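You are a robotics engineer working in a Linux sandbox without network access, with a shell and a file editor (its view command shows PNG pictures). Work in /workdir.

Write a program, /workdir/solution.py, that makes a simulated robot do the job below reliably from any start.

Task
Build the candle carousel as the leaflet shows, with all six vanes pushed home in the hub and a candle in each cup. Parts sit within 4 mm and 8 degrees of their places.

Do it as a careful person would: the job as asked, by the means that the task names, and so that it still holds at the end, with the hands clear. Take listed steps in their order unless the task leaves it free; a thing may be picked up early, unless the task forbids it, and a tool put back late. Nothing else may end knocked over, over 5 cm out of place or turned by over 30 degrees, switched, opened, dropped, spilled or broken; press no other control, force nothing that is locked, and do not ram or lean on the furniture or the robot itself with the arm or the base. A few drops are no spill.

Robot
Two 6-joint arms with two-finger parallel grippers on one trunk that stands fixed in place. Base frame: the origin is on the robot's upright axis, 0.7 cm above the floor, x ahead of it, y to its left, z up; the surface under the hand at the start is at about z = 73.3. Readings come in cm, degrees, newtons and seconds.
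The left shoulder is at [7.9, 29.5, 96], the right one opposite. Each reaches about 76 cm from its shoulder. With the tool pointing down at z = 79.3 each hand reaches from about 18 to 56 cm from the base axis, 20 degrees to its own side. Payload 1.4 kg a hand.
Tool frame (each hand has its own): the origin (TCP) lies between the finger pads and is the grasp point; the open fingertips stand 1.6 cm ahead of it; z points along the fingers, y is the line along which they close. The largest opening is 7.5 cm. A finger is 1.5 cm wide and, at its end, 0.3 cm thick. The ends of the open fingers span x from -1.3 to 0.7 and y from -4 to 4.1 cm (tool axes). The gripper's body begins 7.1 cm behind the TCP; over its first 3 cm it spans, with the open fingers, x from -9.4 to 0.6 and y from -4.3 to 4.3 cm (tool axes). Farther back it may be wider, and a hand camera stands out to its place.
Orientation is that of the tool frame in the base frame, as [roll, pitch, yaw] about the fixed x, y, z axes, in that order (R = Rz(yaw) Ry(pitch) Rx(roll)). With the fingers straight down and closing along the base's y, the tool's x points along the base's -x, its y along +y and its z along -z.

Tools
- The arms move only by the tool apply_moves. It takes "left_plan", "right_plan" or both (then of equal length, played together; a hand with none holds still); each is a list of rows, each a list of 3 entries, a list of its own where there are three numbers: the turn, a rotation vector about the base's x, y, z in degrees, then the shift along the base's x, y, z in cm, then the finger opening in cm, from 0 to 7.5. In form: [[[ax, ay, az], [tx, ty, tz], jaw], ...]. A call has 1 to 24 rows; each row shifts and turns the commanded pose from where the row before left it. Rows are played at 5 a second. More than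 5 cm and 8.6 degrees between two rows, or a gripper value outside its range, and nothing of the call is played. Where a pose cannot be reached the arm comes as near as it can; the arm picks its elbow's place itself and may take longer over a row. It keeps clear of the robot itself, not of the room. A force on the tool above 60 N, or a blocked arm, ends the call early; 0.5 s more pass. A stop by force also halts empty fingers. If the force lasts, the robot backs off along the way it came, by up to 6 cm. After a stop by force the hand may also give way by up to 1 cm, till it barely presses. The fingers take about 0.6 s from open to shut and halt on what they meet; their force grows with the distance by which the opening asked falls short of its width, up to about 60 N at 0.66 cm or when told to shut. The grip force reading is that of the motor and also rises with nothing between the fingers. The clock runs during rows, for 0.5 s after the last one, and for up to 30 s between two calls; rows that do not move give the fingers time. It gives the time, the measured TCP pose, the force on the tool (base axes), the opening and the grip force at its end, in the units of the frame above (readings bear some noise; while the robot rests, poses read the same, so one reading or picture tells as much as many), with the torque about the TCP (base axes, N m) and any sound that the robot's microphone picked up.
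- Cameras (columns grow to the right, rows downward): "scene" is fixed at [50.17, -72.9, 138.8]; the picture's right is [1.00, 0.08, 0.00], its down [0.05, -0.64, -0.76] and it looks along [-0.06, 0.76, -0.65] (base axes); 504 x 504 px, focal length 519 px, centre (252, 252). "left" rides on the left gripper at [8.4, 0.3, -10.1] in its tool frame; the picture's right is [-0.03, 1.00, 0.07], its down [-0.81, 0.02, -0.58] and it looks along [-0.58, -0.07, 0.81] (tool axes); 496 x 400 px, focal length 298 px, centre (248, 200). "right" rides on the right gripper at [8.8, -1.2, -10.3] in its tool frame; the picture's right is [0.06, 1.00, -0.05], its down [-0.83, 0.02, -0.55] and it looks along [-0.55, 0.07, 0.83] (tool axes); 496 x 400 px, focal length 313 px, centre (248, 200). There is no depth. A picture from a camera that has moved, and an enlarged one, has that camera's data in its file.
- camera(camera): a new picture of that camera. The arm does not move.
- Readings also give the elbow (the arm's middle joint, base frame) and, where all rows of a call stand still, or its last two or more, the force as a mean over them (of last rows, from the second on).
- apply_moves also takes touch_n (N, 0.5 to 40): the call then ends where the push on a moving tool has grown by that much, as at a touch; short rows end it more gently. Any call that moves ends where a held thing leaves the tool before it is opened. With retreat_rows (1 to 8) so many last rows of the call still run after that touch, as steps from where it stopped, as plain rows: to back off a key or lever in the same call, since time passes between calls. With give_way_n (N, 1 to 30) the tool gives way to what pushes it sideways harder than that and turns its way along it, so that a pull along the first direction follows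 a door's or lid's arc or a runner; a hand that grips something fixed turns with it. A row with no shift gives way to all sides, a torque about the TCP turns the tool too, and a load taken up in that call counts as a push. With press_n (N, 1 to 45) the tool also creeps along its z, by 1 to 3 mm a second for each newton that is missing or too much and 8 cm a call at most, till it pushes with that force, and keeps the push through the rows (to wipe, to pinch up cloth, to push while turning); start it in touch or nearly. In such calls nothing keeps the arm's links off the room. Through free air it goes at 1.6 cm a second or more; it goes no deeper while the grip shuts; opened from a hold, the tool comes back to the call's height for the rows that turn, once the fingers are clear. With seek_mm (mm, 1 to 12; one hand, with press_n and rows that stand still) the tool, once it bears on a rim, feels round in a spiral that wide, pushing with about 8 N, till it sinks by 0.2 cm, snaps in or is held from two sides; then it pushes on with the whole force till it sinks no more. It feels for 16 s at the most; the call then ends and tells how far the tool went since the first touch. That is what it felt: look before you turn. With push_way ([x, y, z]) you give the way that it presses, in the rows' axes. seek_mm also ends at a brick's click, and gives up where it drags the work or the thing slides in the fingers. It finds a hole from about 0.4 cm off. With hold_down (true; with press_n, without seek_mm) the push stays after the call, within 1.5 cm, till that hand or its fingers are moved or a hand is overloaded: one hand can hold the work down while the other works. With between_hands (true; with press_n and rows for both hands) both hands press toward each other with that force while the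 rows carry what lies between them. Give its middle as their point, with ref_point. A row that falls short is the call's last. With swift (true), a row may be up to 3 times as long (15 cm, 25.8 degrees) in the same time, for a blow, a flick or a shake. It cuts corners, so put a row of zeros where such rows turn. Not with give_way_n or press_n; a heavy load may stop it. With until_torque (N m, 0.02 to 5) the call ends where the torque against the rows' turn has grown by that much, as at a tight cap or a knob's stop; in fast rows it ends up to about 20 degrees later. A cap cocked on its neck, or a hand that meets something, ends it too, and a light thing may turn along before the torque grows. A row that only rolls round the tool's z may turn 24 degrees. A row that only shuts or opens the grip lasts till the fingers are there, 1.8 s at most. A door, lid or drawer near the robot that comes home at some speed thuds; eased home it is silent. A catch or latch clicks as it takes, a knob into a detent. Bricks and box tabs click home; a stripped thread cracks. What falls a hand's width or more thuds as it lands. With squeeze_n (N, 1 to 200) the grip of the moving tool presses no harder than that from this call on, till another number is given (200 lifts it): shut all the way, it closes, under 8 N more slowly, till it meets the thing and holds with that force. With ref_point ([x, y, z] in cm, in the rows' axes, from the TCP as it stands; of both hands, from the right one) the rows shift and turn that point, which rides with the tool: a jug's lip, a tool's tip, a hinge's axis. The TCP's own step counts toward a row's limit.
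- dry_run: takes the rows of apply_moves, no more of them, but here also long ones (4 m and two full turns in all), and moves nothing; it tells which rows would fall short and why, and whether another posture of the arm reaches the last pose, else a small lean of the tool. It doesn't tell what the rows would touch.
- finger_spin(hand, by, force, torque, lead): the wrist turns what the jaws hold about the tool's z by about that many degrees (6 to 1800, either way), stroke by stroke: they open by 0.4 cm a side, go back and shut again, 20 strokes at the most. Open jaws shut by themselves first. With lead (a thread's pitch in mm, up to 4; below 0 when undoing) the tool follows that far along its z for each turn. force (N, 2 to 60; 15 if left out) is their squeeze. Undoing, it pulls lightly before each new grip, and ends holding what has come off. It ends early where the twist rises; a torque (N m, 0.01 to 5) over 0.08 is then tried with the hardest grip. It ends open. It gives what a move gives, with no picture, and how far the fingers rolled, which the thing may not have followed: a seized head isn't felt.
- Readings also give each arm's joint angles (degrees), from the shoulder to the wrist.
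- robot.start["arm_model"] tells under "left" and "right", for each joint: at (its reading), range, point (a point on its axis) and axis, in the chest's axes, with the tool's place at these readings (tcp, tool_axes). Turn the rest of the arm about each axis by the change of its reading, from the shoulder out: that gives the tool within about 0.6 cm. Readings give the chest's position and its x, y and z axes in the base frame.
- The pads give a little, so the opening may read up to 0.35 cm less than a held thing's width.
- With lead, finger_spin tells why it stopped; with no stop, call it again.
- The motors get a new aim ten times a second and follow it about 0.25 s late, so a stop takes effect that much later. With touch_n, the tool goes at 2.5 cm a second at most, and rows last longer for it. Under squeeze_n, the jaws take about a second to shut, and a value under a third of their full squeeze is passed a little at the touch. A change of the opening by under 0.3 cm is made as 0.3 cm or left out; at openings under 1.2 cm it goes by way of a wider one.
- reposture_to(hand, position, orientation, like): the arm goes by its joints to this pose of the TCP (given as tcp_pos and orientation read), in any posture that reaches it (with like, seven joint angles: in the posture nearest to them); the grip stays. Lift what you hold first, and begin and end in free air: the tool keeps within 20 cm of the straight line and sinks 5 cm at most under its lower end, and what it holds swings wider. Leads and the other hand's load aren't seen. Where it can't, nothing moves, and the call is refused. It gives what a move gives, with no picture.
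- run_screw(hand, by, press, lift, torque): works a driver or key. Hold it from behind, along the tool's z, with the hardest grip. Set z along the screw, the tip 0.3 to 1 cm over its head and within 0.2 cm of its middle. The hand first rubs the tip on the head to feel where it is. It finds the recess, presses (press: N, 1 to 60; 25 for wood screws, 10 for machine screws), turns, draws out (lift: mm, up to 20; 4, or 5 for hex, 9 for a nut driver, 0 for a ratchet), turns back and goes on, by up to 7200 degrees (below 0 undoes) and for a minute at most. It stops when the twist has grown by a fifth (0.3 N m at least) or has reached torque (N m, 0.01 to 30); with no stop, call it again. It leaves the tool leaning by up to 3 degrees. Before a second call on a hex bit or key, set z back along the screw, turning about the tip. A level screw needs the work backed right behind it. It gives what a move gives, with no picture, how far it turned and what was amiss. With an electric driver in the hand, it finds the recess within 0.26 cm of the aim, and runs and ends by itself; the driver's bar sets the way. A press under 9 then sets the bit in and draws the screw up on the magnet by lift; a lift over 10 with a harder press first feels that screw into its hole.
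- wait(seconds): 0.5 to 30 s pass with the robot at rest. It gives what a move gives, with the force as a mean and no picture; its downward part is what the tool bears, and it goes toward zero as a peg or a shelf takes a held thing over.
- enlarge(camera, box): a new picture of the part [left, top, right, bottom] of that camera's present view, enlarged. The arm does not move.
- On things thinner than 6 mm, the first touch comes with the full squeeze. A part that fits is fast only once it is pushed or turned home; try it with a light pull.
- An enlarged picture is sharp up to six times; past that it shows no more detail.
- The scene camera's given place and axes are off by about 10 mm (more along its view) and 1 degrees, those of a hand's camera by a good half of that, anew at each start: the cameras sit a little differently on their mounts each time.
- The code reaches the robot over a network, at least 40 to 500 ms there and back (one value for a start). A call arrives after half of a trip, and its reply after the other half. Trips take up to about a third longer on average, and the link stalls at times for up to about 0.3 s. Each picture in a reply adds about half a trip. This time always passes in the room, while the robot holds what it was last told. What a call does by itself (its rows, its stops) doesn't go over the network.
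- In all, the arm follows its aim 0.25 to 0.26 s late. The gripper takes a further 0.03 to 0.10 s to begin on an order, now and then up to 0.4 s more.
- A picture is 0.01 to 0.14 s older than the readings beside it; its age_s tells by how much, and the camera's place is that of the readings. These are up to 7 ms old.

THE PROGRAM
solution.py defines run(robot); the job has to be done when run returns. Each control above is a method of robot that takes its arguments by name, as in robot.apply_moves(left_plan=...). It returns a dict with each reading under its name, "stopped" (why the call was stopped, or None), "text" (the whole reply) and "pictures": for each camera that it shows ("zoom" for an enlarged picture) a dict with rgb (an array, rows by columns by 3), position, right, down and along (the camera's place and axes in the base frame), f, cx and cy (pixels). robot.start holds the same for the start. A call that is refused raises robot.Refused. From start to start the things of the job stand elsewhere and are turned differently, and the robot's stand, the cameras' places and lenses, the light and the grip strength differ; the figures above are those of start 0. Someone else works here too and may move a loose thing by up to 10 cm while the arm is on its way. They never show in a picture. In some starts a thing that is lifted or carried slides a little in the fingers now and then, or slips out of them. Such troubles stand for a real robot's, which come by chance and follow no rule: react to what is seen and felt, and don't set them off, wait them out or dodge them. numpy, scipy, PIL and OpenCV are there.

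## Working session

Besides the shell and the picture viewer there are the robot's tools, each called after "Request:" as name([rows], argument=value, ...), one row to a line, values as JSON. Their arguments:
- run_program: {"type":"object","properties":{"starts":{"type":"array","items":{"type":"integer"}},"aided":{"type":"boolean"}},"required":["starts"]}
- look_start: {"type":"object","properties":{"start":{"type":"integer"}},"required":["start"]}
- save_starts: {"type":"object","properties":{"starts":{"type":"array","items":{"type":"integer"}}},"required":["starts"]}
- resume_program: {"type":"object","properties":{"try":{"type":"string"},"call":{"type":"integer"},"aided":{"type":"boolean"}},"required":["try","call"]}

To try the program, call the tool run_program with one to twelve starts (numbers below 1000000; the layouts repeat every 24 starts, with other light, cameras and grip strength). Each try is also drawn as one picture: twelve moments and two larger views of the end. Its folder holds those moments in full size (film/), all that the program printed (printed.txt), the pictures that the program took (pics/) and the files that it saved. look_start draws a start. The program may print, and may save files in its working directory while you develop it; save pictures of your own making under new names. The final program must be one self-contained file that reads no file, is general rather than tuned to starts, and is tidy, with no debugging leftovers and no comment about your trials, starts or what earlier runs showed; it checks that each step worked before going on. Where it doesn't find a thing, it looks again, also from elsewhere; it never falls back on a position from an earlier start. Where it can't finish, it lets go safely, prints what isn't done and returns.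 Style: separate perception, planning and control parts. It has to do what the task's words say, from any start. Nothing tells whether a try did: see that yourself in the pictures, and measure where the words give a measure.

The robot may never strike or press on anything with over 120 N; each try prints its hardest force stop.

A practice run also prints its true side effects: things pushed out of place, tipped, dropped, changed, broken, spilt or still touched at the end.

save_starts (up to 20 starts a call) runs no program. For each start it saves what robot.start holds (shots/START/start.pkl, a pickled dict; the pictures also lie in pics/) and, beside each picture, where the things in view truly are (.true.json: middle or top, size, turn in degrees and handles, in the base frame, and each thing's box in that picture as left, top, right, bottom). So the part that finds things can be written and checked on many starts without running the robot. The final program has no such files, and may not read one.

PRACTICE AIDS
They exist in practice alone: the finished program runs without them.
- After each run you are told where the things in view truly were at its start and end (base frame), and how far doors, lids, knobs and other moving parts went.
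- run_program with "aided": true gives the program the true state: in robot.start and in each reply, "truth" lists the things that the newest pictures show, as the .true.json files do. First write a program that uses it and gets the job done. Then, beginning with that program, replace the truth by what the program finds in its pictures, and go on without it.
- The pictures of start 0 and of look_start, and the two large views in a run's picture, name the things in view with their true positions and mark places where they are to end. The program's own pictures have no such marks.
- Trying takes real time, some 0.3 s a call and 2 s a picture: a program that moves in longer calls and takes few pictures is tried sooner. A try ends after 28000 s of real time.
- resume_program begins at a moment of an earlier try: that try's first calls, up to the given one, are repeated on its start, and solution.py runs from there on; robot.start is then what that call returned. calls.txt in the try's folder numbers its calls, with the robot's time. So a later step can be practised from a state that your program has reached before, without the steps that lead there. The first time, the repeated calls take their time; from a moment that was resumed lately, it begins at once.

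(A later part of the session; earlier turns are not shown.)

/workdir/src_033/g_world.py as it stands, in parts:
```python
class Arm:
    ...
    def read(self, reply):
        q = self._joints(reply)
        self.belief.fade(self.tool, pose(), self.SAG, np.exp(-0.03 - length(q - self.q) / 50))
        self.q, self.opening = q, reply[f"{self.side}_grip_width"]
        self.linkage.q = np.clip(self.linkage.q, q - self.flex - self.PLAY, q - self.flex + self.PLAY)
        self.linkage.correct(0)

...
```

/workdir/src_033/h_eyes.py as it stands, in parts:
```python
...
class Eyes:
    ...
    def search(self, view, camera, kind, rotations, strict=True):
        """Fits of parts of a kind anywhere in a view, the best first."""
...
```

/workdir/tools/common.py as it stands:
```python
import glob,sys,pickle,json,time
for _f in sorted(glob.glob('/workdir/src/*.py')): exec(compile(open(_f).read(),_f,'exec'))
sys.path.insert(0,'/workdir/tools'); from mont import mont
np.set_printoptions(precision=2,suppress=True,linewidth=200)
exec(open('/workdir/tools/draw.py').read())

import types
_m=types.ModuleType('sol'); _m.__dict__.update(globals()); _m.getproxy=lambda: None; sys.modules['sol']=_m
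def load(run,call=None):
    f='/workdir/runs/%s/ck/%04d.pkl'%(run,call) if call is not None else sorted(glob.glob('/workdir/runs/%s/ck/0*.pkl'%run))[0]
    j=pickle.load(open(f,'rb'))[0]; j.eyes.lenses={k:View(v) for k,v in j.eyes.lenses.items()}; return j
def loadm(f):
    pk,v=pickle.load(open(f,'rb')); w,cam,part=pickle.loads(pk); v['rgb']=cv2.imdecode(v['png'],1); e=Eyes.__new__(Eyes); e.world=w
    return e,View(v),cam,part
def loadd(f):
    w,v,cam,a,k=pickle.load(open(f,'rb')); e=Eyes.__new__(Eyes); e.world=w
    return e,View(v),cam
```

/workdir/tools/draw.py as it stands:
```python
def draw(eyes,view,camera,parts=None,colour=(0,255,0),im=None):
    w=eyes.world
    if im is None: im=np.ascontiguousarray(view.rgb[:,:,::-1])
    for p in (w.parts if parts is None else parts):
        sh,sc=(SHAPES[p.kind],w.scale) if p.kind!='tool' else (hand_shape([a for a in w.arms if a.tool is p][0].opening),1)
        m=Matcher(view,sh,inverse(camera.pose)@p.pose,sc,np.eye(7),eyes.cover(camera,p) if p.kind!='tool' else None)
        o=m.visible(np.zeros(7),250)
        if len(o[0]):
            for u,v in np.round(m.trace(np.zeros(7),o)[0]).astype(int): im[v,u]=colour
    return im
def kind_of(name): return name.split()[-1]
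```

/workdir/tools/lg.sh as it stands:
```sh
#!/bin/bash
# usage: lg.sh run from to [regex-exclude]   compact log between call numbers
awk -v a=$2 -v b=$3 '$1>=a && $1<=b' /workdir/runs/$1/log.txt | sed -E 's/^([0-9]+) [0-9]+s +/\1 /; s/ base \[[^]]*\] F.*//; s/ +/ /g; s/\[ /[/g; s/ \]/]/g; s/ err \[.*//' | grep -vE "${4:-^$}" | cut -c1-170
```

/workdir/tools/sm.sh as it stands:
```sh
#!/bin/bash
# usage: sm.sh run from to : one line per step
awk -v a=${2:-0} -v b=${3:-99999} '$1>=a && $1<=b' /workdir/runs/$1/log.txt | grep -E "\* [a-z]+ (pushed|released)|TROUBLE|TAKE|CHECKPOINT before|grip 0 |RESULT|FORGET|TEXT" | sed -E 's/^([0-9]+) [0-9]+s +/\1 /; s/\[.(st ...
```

```bash
cd /workdir && cat src/a_geom.py src/b_shapes.py; ls runs/033_start18/ck | tr '\n' ' ' | cut -c1-1500; ls runs/033_start18/pics | sed -n 150,160p
```

```text
import heapq
import itertools
from contextlib import suppress
from dataclasses import dataclass, replace
from functools import cache, cached_property, lru_cache, partial

import cv2
import numpy as np
from scipy.linalg import block_diag
from scipy.sparse.csgraph import dijkstra
from scipy.spatial import ConvexHull, cKDTree
from scipy.spatial.transform import Rotation

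# ----------------------------------------------------------------------------------------
# Geometry. Lengths are in cm and angles in degrees; a pose is a 4 x 4 matrix.
# ----------------------------------------------------------------------------------------

X, Y, Z = np.eye(3)


def unit(v):
    v = np.asarray(v, float)
    return v / np.maximum(np.linalg.norm(v, axis=-1, keepdims=True), 1e-12)


def length(v):
    return np.linalg.norm(v, axis=-1)


def wrap(angle, period=360.0):
    return (angle + period / 2) % period - period / 2


def skew(v):
    return np.array([[0, -v[2], v[1]], [v[2], 0, -v[0]], [-v[1], v[0], 0]])


def rot(vector):
    """Rotation matrix of a rotation vector."""
    vector = np.radians(vector)
    angle = max(np.sqrt(vector @ vector), 1e-9)
    k = skew(vector / angle)
    return np.eye(3) + np.sin(angle) * k + (1 - np.cos(angle)) * k @ k


def rotvec(matrix):
    return Rotation.from_matrix(matrix[..., :3, :3]).as_rotvec(degrees=True)


def pose(rotation=None, position=(0, 0, 0)):
    out = np.eye(4)
    if rotation is not None:
        out[:3, :3] = rotation
    out[:3, 3] = position
    return out


def shift(x=0.0, y=0.0, z=0.0):
    return pose(None, (x, y, z))


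def turn(vector, about=(0, 0, 0)):
    """Pose that turns by a rotation vector about a point."""
    r = rot(vector)
    return pose(r, np.asarray(about) - r @ about)


def inverse(p):
    return np.linalg.inv(p)


def apply(p, points):
    """Points moved by a pose, or by each pose of a stack."""
    moved = np.asarray(points) @ np.swapaxes(p[..., :3, :3], -1, -2)
    return moved + (p[..., None, :3, 3] if np.ndim(points) > 1 else p[..., :3, 3])


def heading(v):
    return np.degrees(np.arctan2(v[..., 1], v[..., 0]))


def level(angle):
    """Level unit vector with the given heading."""
    a = np.radians(angle)
    return np.stack([np.cos(a), np.sin(a), np.zeros_like(a)], -1)


def angle_between(a, b):
    return np.degrees(np.arccos(np.clip(np.sum(unit(a) * unit(b), -1), -1, 1)))


def nudge(p, step):
    """Shift a pose by step[:3] and turn it about its own origin by step[3:], in outer axes."""
    return pose(rot(step[3:]) @ p[:3, :3], p[:3, 3] + step[:3])


def gap(a, b):
    """The nudge that takes pose a to pose b."""
    return np.r_[b[:3, 3] - a[:3, 3], rotvec(b[:3, :3] @ a[:3, :3].T)]


def between(a, b, share):
    return nudge(a, gap(a, b) * share)


def spun_like(p, other):
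    """A pose turned about its own z to agree with a similar one."""
    return p @ turn(rotvec(inverse(p) @ other) * Z)


def carry(arm, axes=np.eye(3)):
    """Matrix that restates a nudge for a point at the given arm, and then in other axes."""
    return np.block([[axes, -axes @ np.radians(skew(arm))], [np.zeros((3, 3)), axes]])


def pointing(position, yaw=0.0, tilt=0.0):
    """Tool pose with the fingers down, then raised by `tilt` toward the heading `yaw`."""
    return pose(rot(yaw * Z) @ rot((180 - tilt) * Y), position)


class Kinematics:
    """Closed-form kinematics of one arm. Joints: pan, shoulder, elbow, pitch, roll, spin."""

    def __init__(self, model, chest):
        points, axes = np.array(model["point"]), np.array(model["axis"])
        at, limits = np.array(model["at"]), np.array(model["range"])
        wrist = points[5] + axes[5] * ((points[6] - points[5]) @ axes[5])
        forearm = points[4] - points[3]
        outward = np.cross(axes[1], Z)
        self.shoulder = np.r_[points[0, :2], points[1, 2]] + chest
        self.offset = (points[1] - points[0]) @ outward
        self.upper = length(points[3] - points[1])
        self.fore = length(forearm)
        self.link = length(wrist - points[4])
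        self.bend = at[1] + at[3] - np.degrees(np.arctan2(forearm @ outward, forearm[2]))
        self.wrist_in_tool = np.array(model["tool_axes"]) @ (wrist - model["tcp"])
        self.limits = np.array([[-110, 110], limits[1], [self.bend, limits[3, 1]], limits[4],
                                limits[5] - 90, limits[6]])

    def chain(self, q):
        """Shoulder, elbow, forearm's root, pitch joint, wrist and its motor, and the tool's pose."""
        q = np.radians(np.asarray(q, float))[..., None]
        out = np.cos(q[..., 0, :]) * X + np.sin(q[..., 0, :]) * Y
        side = np.cross(Z, out)

        def along(angle):
            return np.sin(angle) * out + np.cos(angle) * Z

        shoulder = self.shoulder + self.offset * out
        elbow = shoulder + self.upper * along(q[..., 1, :])
        pitch = elbow + self.fore * along(q[..., 1, :] + q[..., 2, :] - np.radians(self.bend))
        root = pitch - self.fore * np.cos(np.radians(self.bend)) * along(q[..., 1:3, :].sum(-2))
        link = along(q[..., 1:4, :].sum(-2))
        wrist = pitch + self.link * link
        z = np.cos(q[..., 4, :]) * link + np.sin(q[..., 4, :]) * side
        neutral = np.cross(side, link)
        x = np.cos(q[..., 5, :]) * neutral + np.sin(q[..., 5, :]) * np.cross(z, neutral)
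        tool = np.zeros(z.shape[:-1] + (4, 4))
        tool[..., :3, :3] = np.stack([x, np.cross(z, x), z], -1)
        tool[..., :3, 3] = wrist - tool[..., :3, :3] @ self.wrist_in_tool
        tool[..., 3, 3] = 1
        return shoulder, elbow, root, pitch, wrist, wrist - 6.5 * neutral, tool

    def forward(self, q):
        return self.chain(q)[-1]

    def jacobian(self, q, point=(0, 0, 0)):
        """The nudge of a point of the tool for one degree of each joint."""
        here, *others = self.forward(q + np.vstack([np.zeros(6), 0.01 * np.eye(6)])) @ shift(*point)
        return np.array([gap(here, other) for other in others]).T / 0.01

    def solve(self, tool):
        """Joint angles for tool poses; out of reach, the elbow comes out beyond its limit."""
        x, z = tool[..., :3, 0], tool[..., :3, 2]
        wrist = tool[..., :3, 3] + tool[..., :3, :3] @ self.wrist_in_tool - self.shoulder
        pan = heading(wrist)
        out, side = level(pan), level(pan + 90)
        link_angle = np.arctan2(-np.sum(z * out, -1), -z[..., 2]) + np.pi
        link = np.sin(link_angle)[..., None] * out + np.cos(link_angle)[..., None] * Z
        neutral = np.cross(side, link)
        spin = np.arctan2(np.sum(x * np.cross(z, neutral), -1), np.sum(x * neutral, -1))
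        reach = np.sum(wrist * out, -1) - self.offset - self.link * np.sin(link_angle)
        rise = wrist[..., 2] - self.link * np.cos(link_angle)
        cosine = (reach**2 + rise**2 - self.upper**2 - self.fore**2) / (2 * self.upper * self.fore)
        elbow = np.arccos(np.clip(cosine, -1, 1)) - np.sqrt(2 * np.maximum(cosine - 1, 0))
        shoulder = np.arctan2(reach, rise) - np.arctan2(
            self.fore * np.sin(elbow), self.upper + self.fore * np.cos(elbow))
        elbow = elbow + np.radians(self.bend)
        roll = np.arcsin(np.clip(np.sum(z * side, -1), -1, 1))
        return np.degrees(np.stack(
            [np.radians(pan), shoulder, elbow, link_angle - shoulder - elbow, roll, spin], -1))

    def room(self, q):
        """Each joint's distance from its nearer limit."""
        return np.minimum(q - self.limits[:, 0], self.limits[:, 1] - q)


# ----------------------------------------------------------------------------------------
# Models: the shapes of the kit's parts and of the hand.
# ----------------------------------------------------------------------------------------

PLAIN, WOOD, WAX, RED, GREEN, WHITE, BRASS, BROWN, GREY = range(9)


def spaced(a, b, step):
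    """Evenly spaced points between two points, the ends left out."""
    a, b = np.asarray(a, float), np.asarray(b, float)
    n = max(1, int(round(length(b - a) / step)))
    return a + (b - a) * ((np.arange(n) + 0.5) / n)[:, None]


def block(*values):
    return np.array(list(itertools.product(*values)), float)


def thinned(points, step):
    return points[np.unique(np.round(points / step), axis=0, return_index=True)[1]]


class Shape:
    """A union of convex solids, with the edges that a camera can see on it."""

    def __init__(self, step=0.25):
        self.step = step
        self.edges = np.zeros((0, 14))  # point, direction, two face normals, crease flag, paint
        self.flanks = np.zeros((0, 7))  # axis point, radius, normal (radial, axial), paint
        self.planes = np.zeros((0, 4))
        self.firsts = []
        self.triangles = []
        self.corners = np.zeros((0, 3))
        self.middle, self.radius = np.zeros(3), 0.0

    def _add_edges(self, points, *rest):
        columns = [np.broadcast_to(c, (len(points), np.shape(c)[-1])) for c in rest]
        self.edges = np.vstack([self.edges, np.hstack([points] + columns)])

    def solid(self, corners):
        """Add a convex solid that hides and obstructs, but has no edges to be matched."""
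        hull = ConvexHull(corners)
        self.firsts.append(len(self.planes))
        self.planes = np.vstack([self.planes, np.unique(hull.equations.round(5), axis=0)])
        self.triangles += list(hull.points[hull.simplices])
        self.corners = np.vstack([self.corners, hull.points[hull.vertices]])
        self.middle = (self.corners.min(0) + self.corners.max(0)) / 2
        self.radius = length(self.corners - self.middle).max()
        return self

    def faceted(self, corners, paint, creases=True):
        hull = ConvexHull(corners)
        for a, others in enumerate(hull.neighbors):
            for b in others[others > a]:
                na, nb = hull.equations[a, :3], hull.equations[b, :3]
                if na @ nb < 0.999:
                    p, q = hull.points[np.intersect1d(hull.simplices[a], hull.simplices[b])]
                    self._add_edges(spaced(p, q, self.step), unit(q - p), na, nb,
                                    [creases and na @ nb < 0.3], [paint])
        return self.solid(corners)

    def turned(self, profile, paint, at=(0, 0, 0), creases=()):
        """Add a body of revolution; the profile lists (radius, height) from the bottom up."""
        profile = np.array([(0, profile[0][1]), *profile, (0, profile[-1][1])], float)
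        normals = unit(np.diff(profile, axis=0))[:, ::-1] * (1, -1)
        for i, (r, z) in enumerate(profile[1:-1]):
            count = max(8, int(2 * np.pi * r / self.step))
            out = level(np.arange(count) * 360 / count)
            na, nb = (n[0] * out + n[1] * Z for n in normals[i:i + 2])
            self._add_edges(at + r * out + z * Z, np.cross(Z, out), na, nb, [i in creases], [paint])
        ring = level(np.arange(0, 360, 15 if profile[:, 0].max() > 3 else 36))
        for a, b, normal in zip(profile, profile[1:], normals):
            if normal[0] > 0.1:
                self.solid(np.vstack([at + r * ring + z * Z for r, z in (a, b)]))
                rows = [[*(at + z * Z), r, *normal, paint] for r, z in spaced(a, b, self.step)]
                self.flanks = np.vstack([self.flanks, rows])
        return self

    def mark(self, line, *normals, paint=PLAIN):
        """Add a visible line on one face, such as the rim of a hole, or between two faces."""
        for p, q in zip(line, line[1:]):
            self._add_edges(spaced(p, q, self.step), unit(q - p), normals[0], normals[-1],
                            [True], [paint])
        return self

    def hole(self, at, radius):
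        return self.mark(at + radius * level(np.arange(0, 361, 20)), Z)

    @cached_property
    def cloud(self):
        """Points all over the surface."""
        points = [self.corners]
        for triangle in self.triangles:
            n = int(length(triangle - triangle[[1, 2, 0]]).max() / 0.4) + 1
            a, b = np.triu_indices(n + 1)
            points.append(np.c_[a, b - a, n - b] @ triangle / n)
        return thinned(np.vstack(points), 0.4)

    def outline(self, eye):
        """Visible edge points, their directions, outward normals (0 at creases) and paints."""
        e = self.edges
        sight = unit(eye - e[:, :3])
        a, b = np.sum(sight * e[:, 6:9], 1), np.sum(sight * e[:, 9:12], 1)
        rim = a * b < 0
        keep = rim | ((np.minimum(a, b) > 0.15) & (e[:, 12] > 0))
        found = [np.c_[e[:, :6], (e[:, 6:9] + e[:, 9:12]) * rim[:, None], e[:, 13]][keep]]
        f = self.flanks
        sight = eye - f[:, :3]
        cosine = (f[:, 3] - f[:, 5] / f[:, 4] * sight[:, 2]) / (length(sight[:, :2]) + 1e-9)
        seen = np.abs(cosine) < 0.98
        f, azimuth, spread = f[seen], heading(sight[seen]), np.degrees(np.arccos(cosine[seen]))
        for out in (level(azimuth + spread), level(azimuth - spread)):
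            found.append(np.c_[f[:, :3] + f[:, 3:4] * out, f[:, 4:5] * Z - f[:, 5:6] * out,
                               f[:, 4:5] * out + f[:, 5:6] * Z, f[:, 6]])
        found = np.vstack(found)
        found = found[~self.hides(found[:, :3], eye)]
        return found[:, :3], found[:, 3:6], found[:, 6:9], found[:, 9].astype(int)

    def hides(self, points, eye, grow=-0.015):
        """Which points have this shape between them and the eye."""
        start = points + 0.25 * unit(eye - points)
        a = (start @ self.planes[:, :3].T + self.planes[:, 3] - grow).astype(np.float32)
        slope = (self.planes @ np.r_[eye, 1] - grow).astype(np.float32) - a + np.float32(1e-7)
        share = -a / slope
        enter = np.maximum.reduceat(np.where(slope < 0, share, 0), self.firsts, axis=1)
        leave = np.minimum.reduceat(np.where(slope > 0, share, 1), self.firsts, axis=1)
        return (np.maximum(enter, 0) < np.minimum(leave, 1)).any(1)

    def distance(self, points):
        """A lower bound on the distance of points from the shape, negative inside it."""
        outside = points @ self.planes[:, :3].T + self.planes[:, 3]
        return np.maximum.reduceat(outside, self.firsts, axis=-1).min(-1)


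0070.pkl 0117.pkl 0176.pkl 0246.pkl 0313.pkl 0367.pkl 0426.pkl 0489.pkl 0561.pkl 0622.pkl 0646.pkl 0667.pkl 0739.pkl 0763.pkl 0789.pkl 0822.pkl 0831.pkl 0846.pkl 0886.pkl 0894.pkl 0896.pkl 0898.pkl 0900.pkl 0902.pkl 0916.pkl 0924.pkl 0926.pkl 0928.pkl 0930.pkl 0932.pkl 0946.pkl 0952.pkl 0954.pkl disc0022.pkl disc0645.pkl disc0699.pkl disc0712.pkl disc0723.pkl disc0738.pkl m0546_post.pkl m0580_turntable.pkl m0594_turntable.pkl m0602_turntable.pkl m0618_hub.pkl m0618_turntable.pkl m0626_hub.pkl m0675_bridge.pkl m0675_candle.pkl m0675_post.pkl m0689_candle.pkl m0692_bridge.pkl 
191_zoom.png
194_zoom.json
194_zoom.png
195_zoom.json
195_zoom.png
196_zoom.json
196_zoom.png
202_zoom.json
202_zoom.png
203_zoom.json
203_zoom.png
```

```bash
cd /workdir && awk '$1>=520 && $1<=626' runs/033_start18/log.txt | grep -E "glide left|steer" | cut -c1-220; cat > /tmp/t.py <<'E'
exec(open('/workdir/tools/common.py').read())
for c in (70,117,246,367,489,561,622):
    j=load('033_start18',c)
    for a,s in j.servos.items():
        if a.side=='left': print(c,a.side,s.lead[0],s.lead[1],a.q.round())
E
timeout 100 python /tmp/t.py; ls runs/*/ck/disc* | awk -F/ '{print $2,$4}' | grep -E "^03" | grep -v "disc00" | tr '\n' ';'
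```

```text
527 1011s    steer 6 True 1.5->0.8 [ 0.    0.04 -0.33  0.78 -1.14 -0.18]
529 1015s    glide left 1 [51.49  9.17 95.21] q [-16.  45.  52.  68. -43.  67.] err [-0.1   0.08  0.2  -0.3   0.    0.  ]
531 1019s    glide left 1 [52.52  9.2  92.34] q [-15.  46.  57.  60. -42.  68.] err [-0.07  0.01  0.03 -0.01 -0.2   0.04]
531 1019s    steer 0 True 0.6->0.6 [-0.02  0.02 -0.19 -0.17  0.2  -0.01]
537 1029s    steer 4 True 3.2->0.4 [-0.1   0.01 -0.92  0.35 -0.12 -0.16]
539 1032s    glide left 1 [52.54  9.15 91.72] q [-15.  46.  57.  60. -42.  68.] err [ 0.   -0.01  0.    0.    0.    0.  ]
541 1033s    steer 0 True 1.2->1.2 [-0.07 -0.05 -0.26  0.25 -0.99 -0.16]
543 1036s    glide left 1 [52.54  9.18 91.39] q [-15.  47.  57.  60. -42.  68.] err [ 0.1   0.38 -0.1   0.    0.    0.  ]
559 1083s    glide left 1 [52.35 12.62 94.  ] q [-12.  45.  54.  68. -42.  72.] err [-0.06 -0.1   0.58 -0.49 -0.26  0.24]
563 1089s    glide left 2 [46.74 21.14 83.71] q [-12.  26. 107.  21.  -7.  16.] err [ 0.08  0.03  0.22 -0.02 -0.05  0.1 ]
566 1092s    glide left 1 [46.65 21.23 80.25] q [-11.  30. 110.  14.  -8.  16.] err [ 0.07  0.09  0.08 -0.15 -0.18 -0.08]
567 1092s    steer 0 True 0.2->0.2 [-0.06  0.03 -0.07 -0.28 -0.01  0.2 ]
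569 1094s    glide left 1 [46.69 21.23 78.67] q [-11.  32. 111.  11.  -8.  16.] err [ 0.21 -0.22  0.29 -0.17 -0.24  0.25]
569 1094s    steer 0 True 0.8->0.8 [-0.09  0.08 -0.03 -0.12  0.   -0.16]
570 1095s    steer 0 True 1.0->1.0 [-0.12  0.09 -0.07 -0.11 -0.06 -0.16]
573 1104s    glide left 1 [46.58 21.28 81.94] q [-11.  27. 109.  18.  -8.  16.] err [ 0.04 -0.17 -0.14  0.09  0.   -0.01]
577 1112s    glide left 3 [50.67  8.42 99.6 ] q [-26.  36.  54.  60.  -1.   3.] err [ 0.25 -0.76  0.67 -0.76 -0.17 -0.02]
583 1122s    glide left 1 [51.88  8.07 99.8 ] q [-26.  46.  36.  70.  -1.   2.] err [ 0.05 -0.59  2.04 -1.13  0.17  0.03]
593 1143s    steer 10 False 2.1->2.8 [ 0.05 -0.01  0.77 -0.77 -1.36 -0.03]
599 1152s    steer 4 True 1.3->1.0 [-0.01 -0.   -1.09 -0.17  0.22  0.02]
601 1154s    glide left 1 [51.92  8.33 98.75] q [-26.  49.  32.  73.  -1.   2.] err [ 0.   -0.33  0.5  -0.4  -0.1   0.  ]
613 1173s    steer 10 False 2.5->5.4 [ 0.08  0.04 -4.92  2.66  2.56  0.38]
615 1183s    glide left 1 [51.63  8.58 97.83] q [-25.  57.  18.  82.  -3.   3.] err [-0.1  -0.41  0.4  -1.5   0.1   0.  ]
625 1214s    glide left 1 [49.63  9.47 99.2 ] q [-26.  44.  39.  74.  -2.   3.] err [ 0.15 -0.42 -0.14 -0.15  0.03 -0.12]
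70 left [-0.34 -1.19 -0.7  -0.71 -0.68 -0.61] [0.36 1.1  0.74 0.84 0.58 0.71] [  7.   7. 108.  48. -32.  62.]
117 left [-0.3  -1.19 -0.76 -0.74 -0.68 -0.68] [0.36 1.17 0.65 0.77 0.56 0.71] [-25.  36.  64.  53.  -2.   2.]
246 left [-0.35 -1.51 -0.59 -0.77 -0.69 -0.72] [0.39 0.95 0.69 0.94 0.62 0.72] [-17.  54.  58.  46.  -7.  19.]
367 left [-0.4  -1.67 -0.86 -0.94 -0.67 -0.67] [0.39 1.23 0.93 0.79 0.62 0.72] [-26.  22. 114.  12.   8. -16.]
489 left [-0.42 -1.78 -0.89 -0.67 -0.76 -0.79] [0.39 1.24 0.67 0.95 0.65 0.74] [-16.  29.  84.  38.  -9.  16.]
561 left [-0.42 -1.81 -0.71 -0.62 -0.81 -0.76] [0.36 1.12 0.64 0.8  0.65 0.74] [-12.  45.  54.  68. -42.  72.]
622 left [-0.35 -1.85  0.05 -0.72 -0.81 -0.74] [0.36 0.55 0.73 0.49 0.58 0.74] [-26.  45.  47.  65.  -2.   3.]
030_start12 disc1046.pkl;030_start12 disc1161.pkl;030_start12 disc1191.pkl;030_start12 disc1195.pkl;030_start12 disc1199.pkl;030_start12 disc1204.pkl;030_start13 disc0975.pkl;030_start13 disc0980.pkl;030_start14 disc0251.pkl;030_start14 disc0257.pkl;030_start14 disc0879.pkl;030_start14 disc0883.pkl;030_start14 disc0889.pkl;030_start14 disc0960.pkl;030_start14 disc0965.pkl;030_start14 disc0977.pkl;030_start14 disc0983.pkl;030_start14 disc0994.pkl;030_start14 disc1001.pkl;030_start14 disc1005.pkl;030_start14 disc1012.pkl;030_start14 disc1017.pkl;030_start14 disc1028.pkl;030_start14 disc1032.pkl;030_start14 disc1034.pkl;030_start14 disc1041.pkl;030_start14 disc1044.pkl;030_start14 disc1136.pkl;030_start14 disc1142.pkl;030_start14 disc1154.pkl;030_start14 disc1164.pkl;030_start14 disc1180.pkl;030_start14 disc1185.pkl;030_start14 disc1192.pkl;030_start14 disc1204.pkl;030_start14 disc1209.pkl;030_start14 disc1216.pkl;030_start14 disc1223.pkl;030_start14 disc1225.pkl;030_start14 disc1231.pkl;030_start14 disc1233.pkl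;030_start16 disc0245.pkl;030_start16 disc0252.pkl;030_start16 disc0255.pkl;030_start16 disc0260.pkl;030_start16 disc0287.pkl;030_start17 disc1078.pkl;030_start17 disc1082.pkl;032_start0 disc0102.pkl;032_start0 disc0219.pkl;032_start0 disc0895.pkl;032_start0 disc0902.pkl;032_start11 disc0462.pkl;032_start11 disc0517.pkl;032_start11 disc0672.pkl;032_start18 disc0100.pkl;032_start18 disc0109.pkl;032_start18 disc0113.pkl;032_start18 disc0117.pkl;032_start18 disc0126.pkl;032_start18 disc0135.pkl;032_start18 disc0142.pkl;032_start18 disc0146.pkl;032_start18 disc0150.pkl;032_start18 disc0155.pkl;032_start18 disc0158.pkl;032_start4 disc0324.pkl;032_start7 disc0908.pkl;033_start18 disc0645.pkl;033_start18 disc0699.pkl;033_start18 disc0712.pkl;033_start18 disc0723.pkl;033_start18 disc0738.pkl;033_start20 disc0828.pkl;033_start20 disc0835.pkl;033_start3 disc0618.pkl;033_start8 disc1216.pkl;033_start9 disc0494.pkl;033_start9 disc1029.pkl;
```

```bash
cd /workdir && cat > /tmp/t.py <<'E'
import re,glob,numpy as np
np.set_printoptions(precision=2,suppress=True,linewidth=200)
rows=[];st=[]
for f in sorted(glob.glob('/workdir/runs/03[23]_*/log.txt')):
    q=None;out=[]
    for l in open(f):
        m=re.search(r'glide (\w+) \d+ \[.*?\] q \[(.*?)\] err \[(.*?)\]',l)
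        if m: q=np.array(m[2].split(),float); e=np.array(m[3].split(),float); rows.append([q[2],*e])
        m=re.search(r'steer (\d+) (\w+) ([\d.]+)->([\d.]+)',l)
        if m: st.append([q[2],int(m[1]),m[2]=='True',float(m[3]),float(m[4])])
        m=re.search(r'\* (\w+) at 0.25',l)
        if m: out.append('%s%d'%(m[1][0],q[2]))
    print(f[14:26],' '.join(out))
rows=np.array(rows);st=np.array(st)
for a,b in zip((0,30,40,50,60,75,90,110),(30,40,50,60,75,90,110,200)):
    r=rows[(rows[:,0]>=a)&(rows[:,0]<b)];s=st[(st[:,0]>=a)&(st[:,0]<b)]
    print(a,b,len(r),np.median(r[:,1:],0),np.percentile(abs(r[:,1:]),85,axis=0),len(s),s[:,1:3].mean(0) if len(s) else '')
E
timeout 100 python /tmp/t.py; timeout 60 python -c "
exec(open('/workdir/tools/common.py').read())
j=load('033_start18',70); k=j.world.arms[0].kinematics; print(k.__dict__)"
```

```text
032_start0/l t62 c50 c58 c87 c122 p33 p83 b43 b54 h59 v120 v121 v124 v124 v123 v122
032_start11/ t54 c100 c49 c82 c123 p41 p66 b45 b59 h54 v114 v114 v115 v114 v110 v110
032_start12/ t67 c46 c52 c68 c88 p54 p89 b54 b65 h52 v120 v119 v121 v119 v119 v119
032_start17/ t55 c51 c52 c58 c95 p55 p86 b112 b110 b109 h59 v103 v101 v104 v100 v105 v103
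032_start18/ t59 c44
032_start19/ t60 c19 c47 c52 c107 p48 p85 b58 b69 h53 v126 v128 v126 v124 v127 v126 v126
032_start20/ t60 c55 c49 c55
032_start21/ t72 c38 c57 c118 c80 p57 p89 b63 b73 h55 v124 v123 v124 v123 v122 v124
032_start22/ t108
032_start23/ t73 c38 c44 c91
032_start4/l t82 c58 c76 c103 c105 p64 p97 b63 b74 h67 v128 v128 v128 v131 v126 v127
032_start7/l t64 c21 c24 c47 c79 c118 p56 p58 p92 b56 b69 h60 v117 v119 v118 v118 v116
033_start1/l t66 c78 c52 c55 c70 p58 p92 b91 b91 h60 v96 v101 v100 v99 v98 v98
033_start10/ t56 c86 c34 c62 c121 p58 p89 b104 b104 h50 v116 v115 v110 v112 v116 v114 v114
033_start18/ t58 c65 c45 c71 c108 p54 p81 b52 b57 h32
033_start2/l t58 c101 c56 c88 c110 p57 p62 p61 b52 b65 b65 h51 h52 h56 h54 v120 v122 v122 v121 v120 v124
033_start20/ t59 c56 c52 c58 c103 p54 p109 b105 b105 h48 v110 v108 v105 v108 v107 v111
033_start22/ t73 c84 c57 c54 c76 p51 p90 b90 b89 h44 v94 v93 v94 v94 v94 v93
033_start23/ t73 c32 c44 c49 c92 c114 p66 p93 b49 b62 h56 v119 v122 v123 v122 v121 v120
033_start3/l t54 c92 c37 c52 c116 p55 p75 b98 b97 h57 v104 v105 v104 v104 v102 v104
033_start5/l t56 c56 c43 c46 c45 c78 c75 p42 p74 b46 b61 h59 v123 v123 v122 v120 v120 v120
033_start6/l t49 c52 c42 c48 c46 c62 p48 p66 b50 b61 h54 h62 v115 v114 v114 v113 v115 v114
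033_start8/l t63 c52 c36 c48 c121 p54 p68 b110 b110 h53 v104 v106 v103 v105 v105 v105
033_start9/l t88 c59 c79 c99 c133 p74 p106 b84 b93 h67 v129 v130 v130 v130 v133 v126
0 30 14 [ 0.   -0.59  0.75 -0.55  0.    0.03] [0.1  2.65 6.23 2.81 0.2  0.1 ] 9 [5.22 0.56]
30 40 48 [ 0.    0.04  0.3  -0.14  0.   -0.01] [0.14 0.87 1.21 0.85 0.17 0.15] 25 [3.64 0.92]
40 50 205 [0.   0.03 0.   0.   0.   0.  ] [0.14 0.71 0.73 0.57 0.22 0.21] 119 [2.53 0.89]
50 60 495 [0.   0.02 0.   0.   0.   0.  ] [0.13 0.6  0.7  0.55 0.2  0.21] 291 [2.36 0.94]
60 75 733 [ 0.   -0.03  0.    0.    0.    0.  ] [0.16 0.52 0.64 0.47 0.23 0.23] 340 [1.85 0.94]
75 90 823 [ 0.    0.06 -0.03  0.    0.    0.  ] [0.2  0.54 0.55 0.44 0.29 0.29] 290 [1.32 0.98]
90 110 1069 [0. 0. 0. 0. 0. 0.] [0.18 0.4  0.5  0.58 0.28 0.32] 516 [1.52 0.94]
110 200 1612 [0.   0.   0.   0.02 0.   0.  ] [0.21 0.42 0.44 0.73 0.29 0.4 ] 921 [1.51 0.93]
{'shoulder': array([ 6.  , 30.01, 96.  ]), 'offset': np.float64(1.9967890000000004), 'upper': np.float64(26.403914482515656), 'fore': np.float64(25.224436564569682), 'link': np.float64(7.4080340323320435), 'bend': np.float64(13.762729371642024), 'wrist_in_tool': array([ -4.4 ,   0.  , -16.62]), 'limits': array([[-110.  ,  110.  ],
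       [ -88.  ,  118.  ],
       [  13.76,  175.  ],
       [ -88.  ,   88.  ],
       [ -88.  ,   88.  ],
       [-118.  ,  118.  ]])}
```

```bash
cd /workdir && cat > /tmp/t.py <<'E'
import re,glob,numpy as np
np.set_printoptions(precision=2,suppress=True,linewidth=200)
d={}
for f in sorted(glob.glob('/workdir/runs/03[23]_*/log.txt')):
    for l in open(f):
        m=re.search(r'\* (\w+) at -0.4 \[(.*?)\]',l)
        if m and m[1]!='vane':
            e=np.array(m[2].split(),float); d.setdefault(m[1],[]).append([np.hypot(*e[:2]),e[2]])
for k,v in d.items():
    v=np.array(v); print(k,len(v),(v[:,1]<-.25).mean().round(2),np.sort(v[v[:,1]<-.25,0])[-6:])
E
timeout 100 python /tmp/t.py; for s in 1 2 3 5 6 8 9 10 20 22 23; do echo "== $s"; grep -E "TROUBLE|FORGET|TEXT" runs/033_start$s/log.txt | awk '$1>75' | cut -c1-210; done
```

```text
turntable 24 0.58 [0.1  0.1  0.11 0.11 0.13 0.25]
candle 92 0.29 [0.12 0.13 0.15 0.16 0.21 0.35]
post 42 0.38 [0.09 0.11 0.14 0.15 0.15 0.16]
bridge 42 0.74 [0.09 0.1  0.11 0.13 0.13 0.24]
hub 24 0.54 [0.05 0.05 0.08 0.09 0.09 0.71]
== 1
916 1932s TROUBLE the fingers did not close on the vane ['step', 'fit_vane', 'fetch', 'pick_up', '<lambda>', 'close_on']
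928 1963s TROUBLE the vane has moved ['step', 'fit_vane', 'fetch', 'pick_up', '<lambda>', 'close_on', 'check']
== 2
651 1518s TROUBLE the bridge is not home ['step', 'fit_from_above', 'verify']
1147 2852s   TEXT dry left hand would fall short: row 7 (row 7: the arm would meet the robot's body; short by 0.6 cm and 0.0 degrees; another posture of the arm reaches the last pose)
1147 2852s TROUBLE a move can't be made (it would fall short) ['step', 'fit_vane', 'fetch', 'hand_over', '<lambda>', 'close_on', 'go', 'move', '<lambda>', 'glide', 'follow', 'play']
1268 3235s TROUBLE the fingers do not get to the vane ['step', 'fit_vane', 'fetch', 'pick_up', '<lambda>', 'close_on']
1421 3693s   TEXT stopped in row 8 (right hand): the held thing left the tool; the commanded pose is now the measured one ['stopped in row 8 (right hand): the held thing left the tool; the commanded pose is now
1421 3693s TROUBLE the right arm was stopped on its way ['step', 'fit_vane', 'fetch', 'pick_up', 'straight', '<lambda>', 'glide', 'follow', 'play']
== 3
612 1390s TROUBLE the hub is not where it was ['step', 'fit_from_above', 'fetch', 'pick_up', '<lambda>', 'close_on', 'check']
612 1390s   FORGET hub [49.28 14.86 76.75]
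== 5
== 6
1281 3160s TROUBLE the fingers do not get to the vane ['step', 'fit_vane', 'fetch', 'pick_up', '<lambda>', 'close_on']
1304 3221s TROUBLE the fingers do not get to the vane ['step', 'fit_vane', 'fetch', 'pick_up', '<lambda>', 'close_on']
1327 3280s TROUBLE the fingers do not get to the vane ['step', 'fit_vane', 'fetch', 'pick_up', '<lambda>', 'close_on']
1408 3488s TROUBLE the hub is not where it was ['step', 'fit_vane', 'turn_hub', '<lambda>', 'close_on', 'check']
== 8
1210 2715s TROUBLE there is no way to grasp a vane ['step', 'fit_vane', 'fetch']
1210 2715s   FORGET vane [ 66.54 -31.52  75.04]
== 9
488 930s TROUBLE the bridge is not where it was ['step', 'fit_from_above', 'fetch', 'pick_up', '<lambda>', 'close_on', 'check']
488 930s   FORGET bridge [25.37 -1.57 74.33]
1018 2393s TROUBLE the vane is not where it was ['step', 'fit_vane', 'fetch', 'pick_up', '<lambda>', 'close_on', 'check']
1022 2398s   FORGET vane [ 39.64 -22.62  75.34]
== 10
== 20
558 1085s TROUBLE the bridge has moved ['step', 'fit_from_above', 'fetch', 'pick_up', '<lambda>', 'close_on', 'check']
822 1699s TROUBLE the vane is not where it was ['step', 'fit_vane', 'fetch', 'pick_up', '<lambda>', 'close_on', 'check']
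822 1699s   FORGET vane [ 54.02 -14.75  77.17]
836 1724s   FORGET vane [53.48 37.55 76.13]
1076 2363s TROUBLE the fingers do not get to the vane ['step', 'fit_vane', 'fetch', 'pick_up', '<lambda>', 'close_on']
1402 3274s TROUBLE the hub is not where it was ['step', 'fit_vane', 'turn_hub', '<lambda>', 'close_on', 'check']
== 22
== 23
76 153s   FORGET candle [38.68  3.04 77.99]
77 154s   FORGET candle [38.71 13.26 78.16]
350 774s TROUBLE the fingers do not get to the candle ['step', 'fit_from_above', 'fetch', 'pick_up', '<lambda>', 'close_on']
1276 3554s   TEXT dry right hand would fall short: row 3 (row 3: the arm would meet the robot's body; short by 0.3 cm and 0.0 degrees; another posture of the arm reaches the last pose)
1276 3554s TROUBLE a move can't be made (it would fall short) ['step', 'fit_vane', 'fetch', 'pick_up', '<lambda>', 'close_on', 'straight', '<lambda>', 'glide', 'follow', 'play']
```

```bash
cd /workdir && tools/sm.sh 033_start6 750; tail -45 runs/033_start6/log.txt | grep -E "\*|RESULT" | cut -c1-120; cat runs/033_start6/printed.txt | tail; ls runs/033_start6/film
```

```text
8N:0.62;14N:-0.01;20N:0.;rel [-0.12 0.04 0.69];
789 vane;789 r:vane [43 -17 74.42] t9 y-47;g0.98;817 l:vane [42 -9 86.4] t58 y79;g0.11;843 r:hub [49 0 94.55] t65 y-0;g4.9;8N:0.85;14N:0.04;20N:0.01;rel [0. 0.01 1.07];
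903 vane;903 r:vane [31 -13. 73] t8 y-260;g0.98;931 l:vane [42 -20 85.62] t70 y64;g0.11;958 r:hub [48 0 94.63] t66 y0;g4.9;8N:0.19;14N:0.02;rel [0. 0.02 0.85];
1016 vane;1016 r:vane [52 -29 74.29] t1 y-89;g0.98;1035 l:vane [41 -21 85.99] t79 y-78;g0.11;1065 r:hub [47 0 94.58] t70 y4;g4.93;8N:0.88;14N:0.25;20N:0.02;26N:0.01;rel [-0.01 0.02 0.24];
1135 vane;1135 r:vane [60 -37 74.21] t25 y-38;g0.98;1158 l:vane [33 -22 87.02] t64 y-96;g0.11;1186 r:hub [48 0 94.69] t67 y0;g4.9;8N:0.96;14N:0.3;20N:0.03;26N:0.02;rel [-0.06 0.01 0.6];
1260 vane;1260 r:vane [36 -31 74.32] t15 y-43;1281 TROUBLE the fingers do not get to the vane ;
1285 vane;1285 r:vane [35 -32 74.28] t10 y-43;1304 TROUBLE the fingers do not get to the vane ;
1308 vane;1308 r:vane [35 -32 74.26] t20 y-43;1327 TROUBLE the fingers do not get to the vane ;
1341 vane;1341 r:vane [35 -32 74.28] t13 y-43;g0.95;1367 l:vane [26 -20 86.63] t67 y-107;g0.11;1392 r:hub [48 -0 94.41] t70 y-0;1408 TROUBLE the hub is not where it was ;
1419 vane;1422 r:hub [48 -0 94.47] t67 y9;g4.93;8N:0.03;14N:0.01;rel [-0.01 0.02 0.35];
1486 end;1504 RESULT built;

1496 3769s   * turntable inspected [True, True] [0.06 0.04 0.21] [ 0.  0.  0. -0. -0.  0.] base [-0.08 -0.06] F [0.7, -0
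1496 3769s   * candle inspected [None, True] [-0.1   0.03  1.34] [ 0.  0.  0.  0. -0.  0.] base [-0.08 -0.06] F [0.7, -0
1496 3769s   * candle inspected [True, True] [0.05 0.05 1.02] [ 0.  0.  0.  0.  0. -0.] base [-0.08 -0.06] F [0.7, -0.5,
1496 3769s   * candle inspected [True, True] [0.02 0.03 0.89] [ 0.  0.  0.  0. -0. -0.] base [-0.08 -0.06] F [0.7, -0.5,
1496 3769s   * candle inspected [True, True] [0.04 0.03 0.15] [ 0.  0.  0. -0.  0.  0.] base [-0.08 -0.06] F [0.7, -0.5,
1496 3769s   * post inspected [True, True] [0.01 0.02 0.21] [ 0.  0.  0. -0. -0.  0.] base [-0.08 -0.06] F [0.7, -0.5, 1
1496 3769s   * post inspected [True, True] [0.02 0.01 0.22] [ 0.  0.  0. -0. -0.  0.] base [-0.08 -0.06] F [0.7, -0.5, 1
1496 3769s   * bridge inspected [True, True] [0.05 0.1  1.37] [ 0.  0.  0. -0.  0.  0.] base [-0.08 -0.06] F [0.7, -0.5,
1496 3769s   * hub inspected [True, True] [0.   0.06 0.23] [ 0.  0.  0.  0.  0. -0.] base [-0.08 -0.06] F [0.7, -0.5, 1.
1496 3769s   * vane inspected [True, True] [-0.01  0.03  3.13] [ 0.  0.  0.  0. -0.  0.] base [-0.08 -0.06] F [0.7, -0.5
1496 3769s   * vane inspected [True, True] [0.04 0.03 3.23] [ 0.  0.  0. -0.  0.  0.] base [-0.08 -0.06] F [0.7, -0.5, 1
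1496 3769s   * vane inspected [True, True] [-0.3   0.03  2.21] [ 0.  0.  0. -0. -0.  0.] base [-0.08 -0.06] F [0.7, -0.5
1496 3769s   * vane inspected [True, True] [0.03 0.02 1.98] [ 0.  0.  0. -0.  0.  0.] base [-0.08 -0.06] F [0.7, -0.5, 1
1496 3769s   * vane inspected [True, True] [0.07 0.04 1.89] [ 0.  0.  0.  0. -0. -0.] base [-0.08 -0.06] F [0.7, -0.5, 1
1496 3769s   * vane inspected [True, True] [-0.01  0.01  1.59] [ 0.  0.  0.  0. -0.  0.] base [-0.08 -0.06] F [0.7, -0.5
1504 3782s RESULT built
Setback: the fingers do not get to the vane.
Setback: the fingers do not get to the vane.
Setback: the fingers do not get to the vane.
Setback: the hub is not where it was.
built
00_0s.png
01_47s.png
02_98s.png
03_169s.png
04_269s.png
05_428s.png
06_697s.png
07_860s.png
08_1068s.png
09_1320s.png
10_1623s.png
11_1940s.png
```

View /workdir/runs/033_start6/film.png

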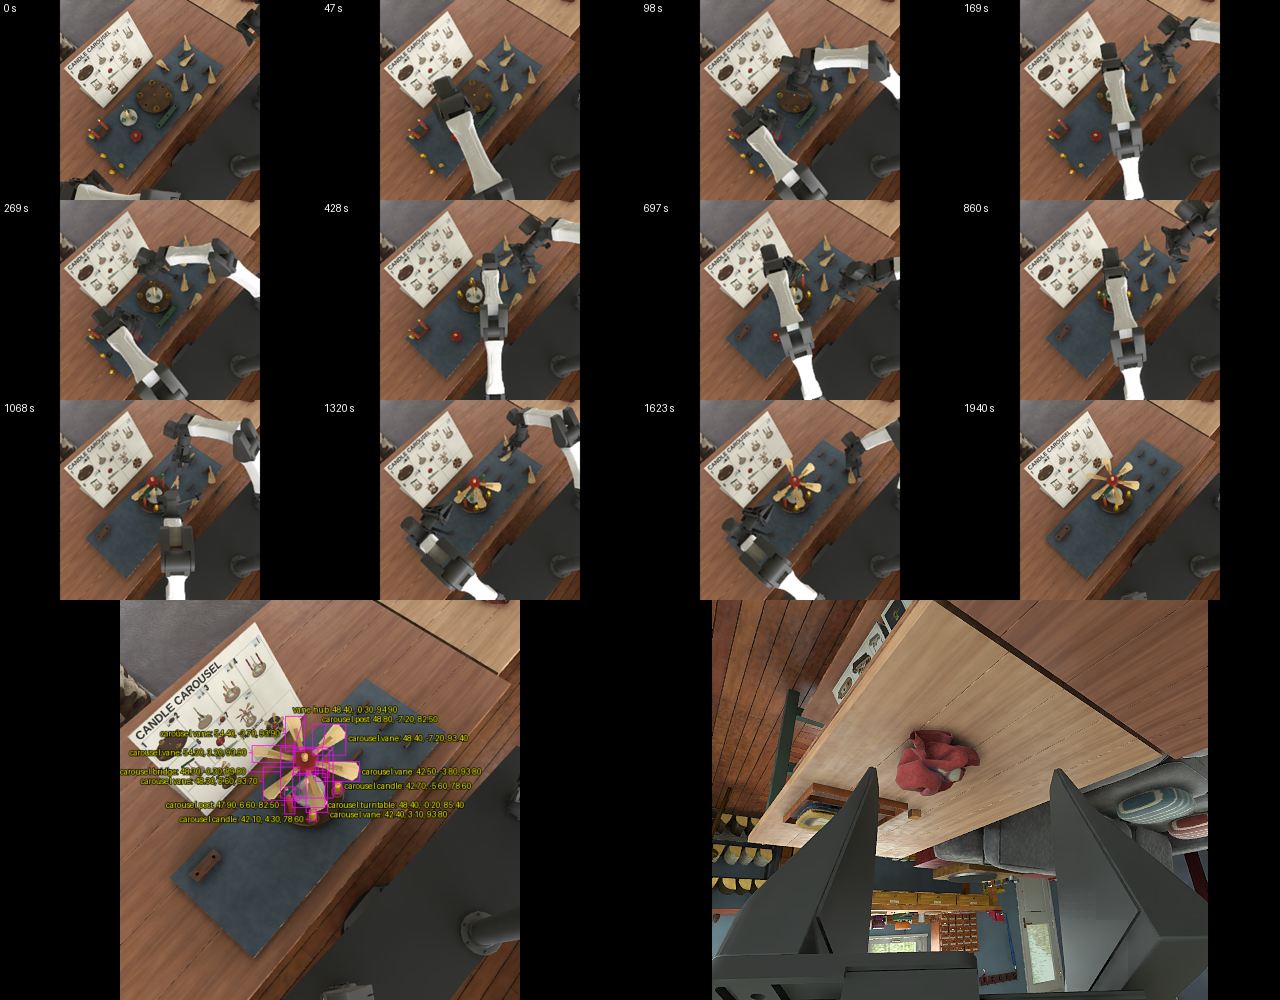

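```bash
cd /workdir && tools/lg.sh 033_start6 1388 1432 "inspected" | head -50; tools/lg.sh 033_start20 1380 1403 | head -30; ls runs/033_start6/o | awk -F_ '$1>1385 && $1<1432' | tr '\n' ' '; ls runs/033_start20/o | awk -F_ '$1>1380 && $1<1404'| tr '\n' ' '
```

```text
1388 see scene base True q0.87 n169 s3 [-0.13 0.06 -0.02 -0. -0.05 -0.14]
1392 glide left 3 [47.6 16.01 98.48] q [4. 29. 114. -17. -74. -80.]
1392 TAKE right hub [48.08 -0.09 94.41] cost 0.0 tilt 70 yaw -0 [-0.91 -0.53 1.58] [-0.01 0. 1.4]
1396 glide right 2 [41.23 -0.03 95.61] q [54. 15. 117. -6. -50. 26.]
1397 see right hub True q0.84 n142 s5 [-0.13 0.32 -0.11 0.93 -0.23 0.12]
1399 glide right 1 [44.15 0. 94.84] q [50. 19. 114. -8. -48. 24.]
1400 see right hub True q0.72 n121 s31 [-0.04 -0.12 0.33 0.44 -0.65 0.72]
1400 steer 0 True 0.7->0.7 [0.37 -0.24 -0.1 0.36 0.61 -0.41]
1402 glide right 1 [45.92 -0.13 94.89] q [48. 21. 112. -10. -46. 23.]
1407 steer 5 False 4.0->3.0 [-0.14 0.08 -0.47 0.32 1.46 0.42]
1408 see right hub False q0.22 n156 s10 [0.05 0.2 0.07 -0.4 0.1 0.03]
1408 TROUBLE the hub is not where it was ['step', 'fit_vane', 'turn_hub', '<lambda>', 'close_on', 'check']
1408 CHECKPOINT stock scale 0.9892
1409 regain left vane True from 0.18 [-0.11 0.15 0.06 -0.02 -0.16 0.14]
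1411 glide right 1 [41.46 -0.16 96.46] q [54. 14. 116. -4. -51. 27.]
1412 see scene board True q0.99 n153 s5 [-0.01 -0.01 0.01 0. -0.04 -0.08]
1413 see scene base True q0.87 n92 s0 [-0.01 0. -0. -0. -0.01 -0.03]
1417 glide right 2 [37.81 -17.14 101.98] q [17. 3. 94. 64. 19. -40.]
1418 see right base True q0.86 n247 s2 [-0.01 -0.21 -0.07 0.28 0.16 -0.05]
1419 regain right turntable True from 0.85 [-0. -0.05 0.01 0.22 0.45 0.57]
1419 regain right hub True from 0.56 [0.09 0.14 -0.12 -1.85 -0.15 8.35]
1419 see right turntable True q0.88 n288 s1 [0. 0.01 -0.04 -0.13 0.02 0.01]
1419 see right candle True q0.96 n71 s1 [0.02 -0.03 0.04 0.76 -0.03 -0.03]
1419 see right candle True q0.96 n56 s1 [-0.03 -0.02 0. -0.21 0.09 0.4]
1419 see right candle True q1.00 n74 s1 [-0.05 -0.06 0.02 0.28 0.02 -0.55]
1419 see right candle True q0.93 n73 s5 [0.07 -0. -0.07 0.05 0.02 0.13]
1419 see right post True q0.91 n142 s2 [-0.04 0.04 -0.04 0.33 0.11 0.38]
1419 see right post True q0.73 n93 s1 [-0.03 -0. 0.01 0.23 0.26 0.61]
1419 see right bridge True q0.93 n184 s1 [0.01 -0.03 0.11 1.03 0.15 1.06]
1419 see right hub True q0.93 n190 s1 [-0.01 -0. 0.09 0.03 0.01 -0.04]
1419 see right vane True q0.93 n181 s3 [0.06 0.04 -0.06 -0.71 1.42 -0.51]
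1419 see right vane True q0.90 n96 s1 [0.01 0.02 0.03 0.42 0.26 -1.21]
1419 see right vane True q0.85 n143 s6 [-0.02 -0.01 -0.03 -2.8 1.45 -1.36]
1419 see right vane True q0.91 n154 s4 [-0.02 -0.03 -0.05 -1.52 1.59 -0.03]
1419 see right vane True q0.93 n183 s20 [-0.02 0.02 0.03 -5.32 -0.2 -2.52]
1419 CHECKPOINT before vane scale 0.9892
1419 PLAN -40.2 left relay None 0.4s
1420 see scene base True q0.82 n177 s2 [-0.06 0.04 -0.01 0. 0.1 0.23]
1422 glide left 1 [48.12 16.03 98.41] q [4. 30. 113. -18. -74. -82.]
1422 TAKE right hub [48.55 -0.13 94.47] cost 0.0 tilt 67 yaw 9 [-0.91 -0.53 1.58] [-0.01 0. 1.4]
1426 glide right 2 [41.65 -1.12 95.79] q [50. 11. 121. -8. -39. 18.]
1427 see right hub True q0.79 n149 s12 [0.15 0.4 -0.5 -1.85 -4.02 -0.65]
1429 glide right 1 [44.18 -0.52 94.55] q [49. 17. 117. -12. -42. 19.]
1430 see right hub True q0.75 n163 s26 [0.1 -0.04 0.32 -1.04 -1.87 -0.95]
1431 steer 1 True 1.4->0.6 [0.07 -0.07 -0.21 -1.05 0.4 -1.76]
1382 steer 3 True 1.5->0.4 [-0.03 -0.03 -0.03 0.22 0.41 -0.27]
1382 * tool grasping [0.03 0.02 0.03 -0.25 -0.41 0.28]
1383 grip 0 0.11 52.0
1384 grip 2.89 2.9 0.0
1386 glide right 1 [44.73 -24.91 93.52] q [-1. 46. 54. 87. 13. 38.]
1387 see left vane True q0.87 n197 s0 [0.15 -0.05 -0.04 0.68 0.95 0.18]
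1388 see scene base True q0.88 n203 s0 [-0.13 0.16 -0.04 -0.01 0.05 0.22]
1394 glide left 3 [50.03 20.87 101.53] q [11. 29. 102. 2. -74. -74.]
1394 TAKE right hub [50.62 4.32 97.52] cost 0.0 tilt 66 yaw 1 [-0.91 -0.53 1.58] [-0.01 0. 1.4]
1398 glide right 2 [43.7 3.79 98.78] q [54. 21. 97. 8. -45. 30.]
1399 see right hub True q0.94 n137 s4 [-0.29 0.02 -0.26 -0.93 -2.67 0.22]
1401 glide right 1 [46.48 3.88 97.63] q [51. 26. 94. 4. -45. 30.]
1402 see right hub False q0.30 n167 s6 [0.01 -0.03 -0.04 -0.46 -0.03 -0.39]
1402 TROUBLE the hub is not where it was ['step', 'fit_vane', 'turn_hub', '<lambda>', 'close_on', 'check']
1402 CHECKPOINT stock scale 1.0346
1403 regain left vane True from 0.27 [-0.01 0.01 0.02 0.15 -0.43 0.39]
1387_left.jpg 1388_scene.jpg 1397_right.jpg 1400_right.jpg 1408_right.jpg 1412_scene.jpg 1413_scene.jpg 1418_right.jpg 1419_right.jpg 1420_scene.jpg 1427_right.jpg 1430_right.jpg 1387_left.jpg 1388_scene.jpg 1399_right.jpg 1402_right.jpg 
```

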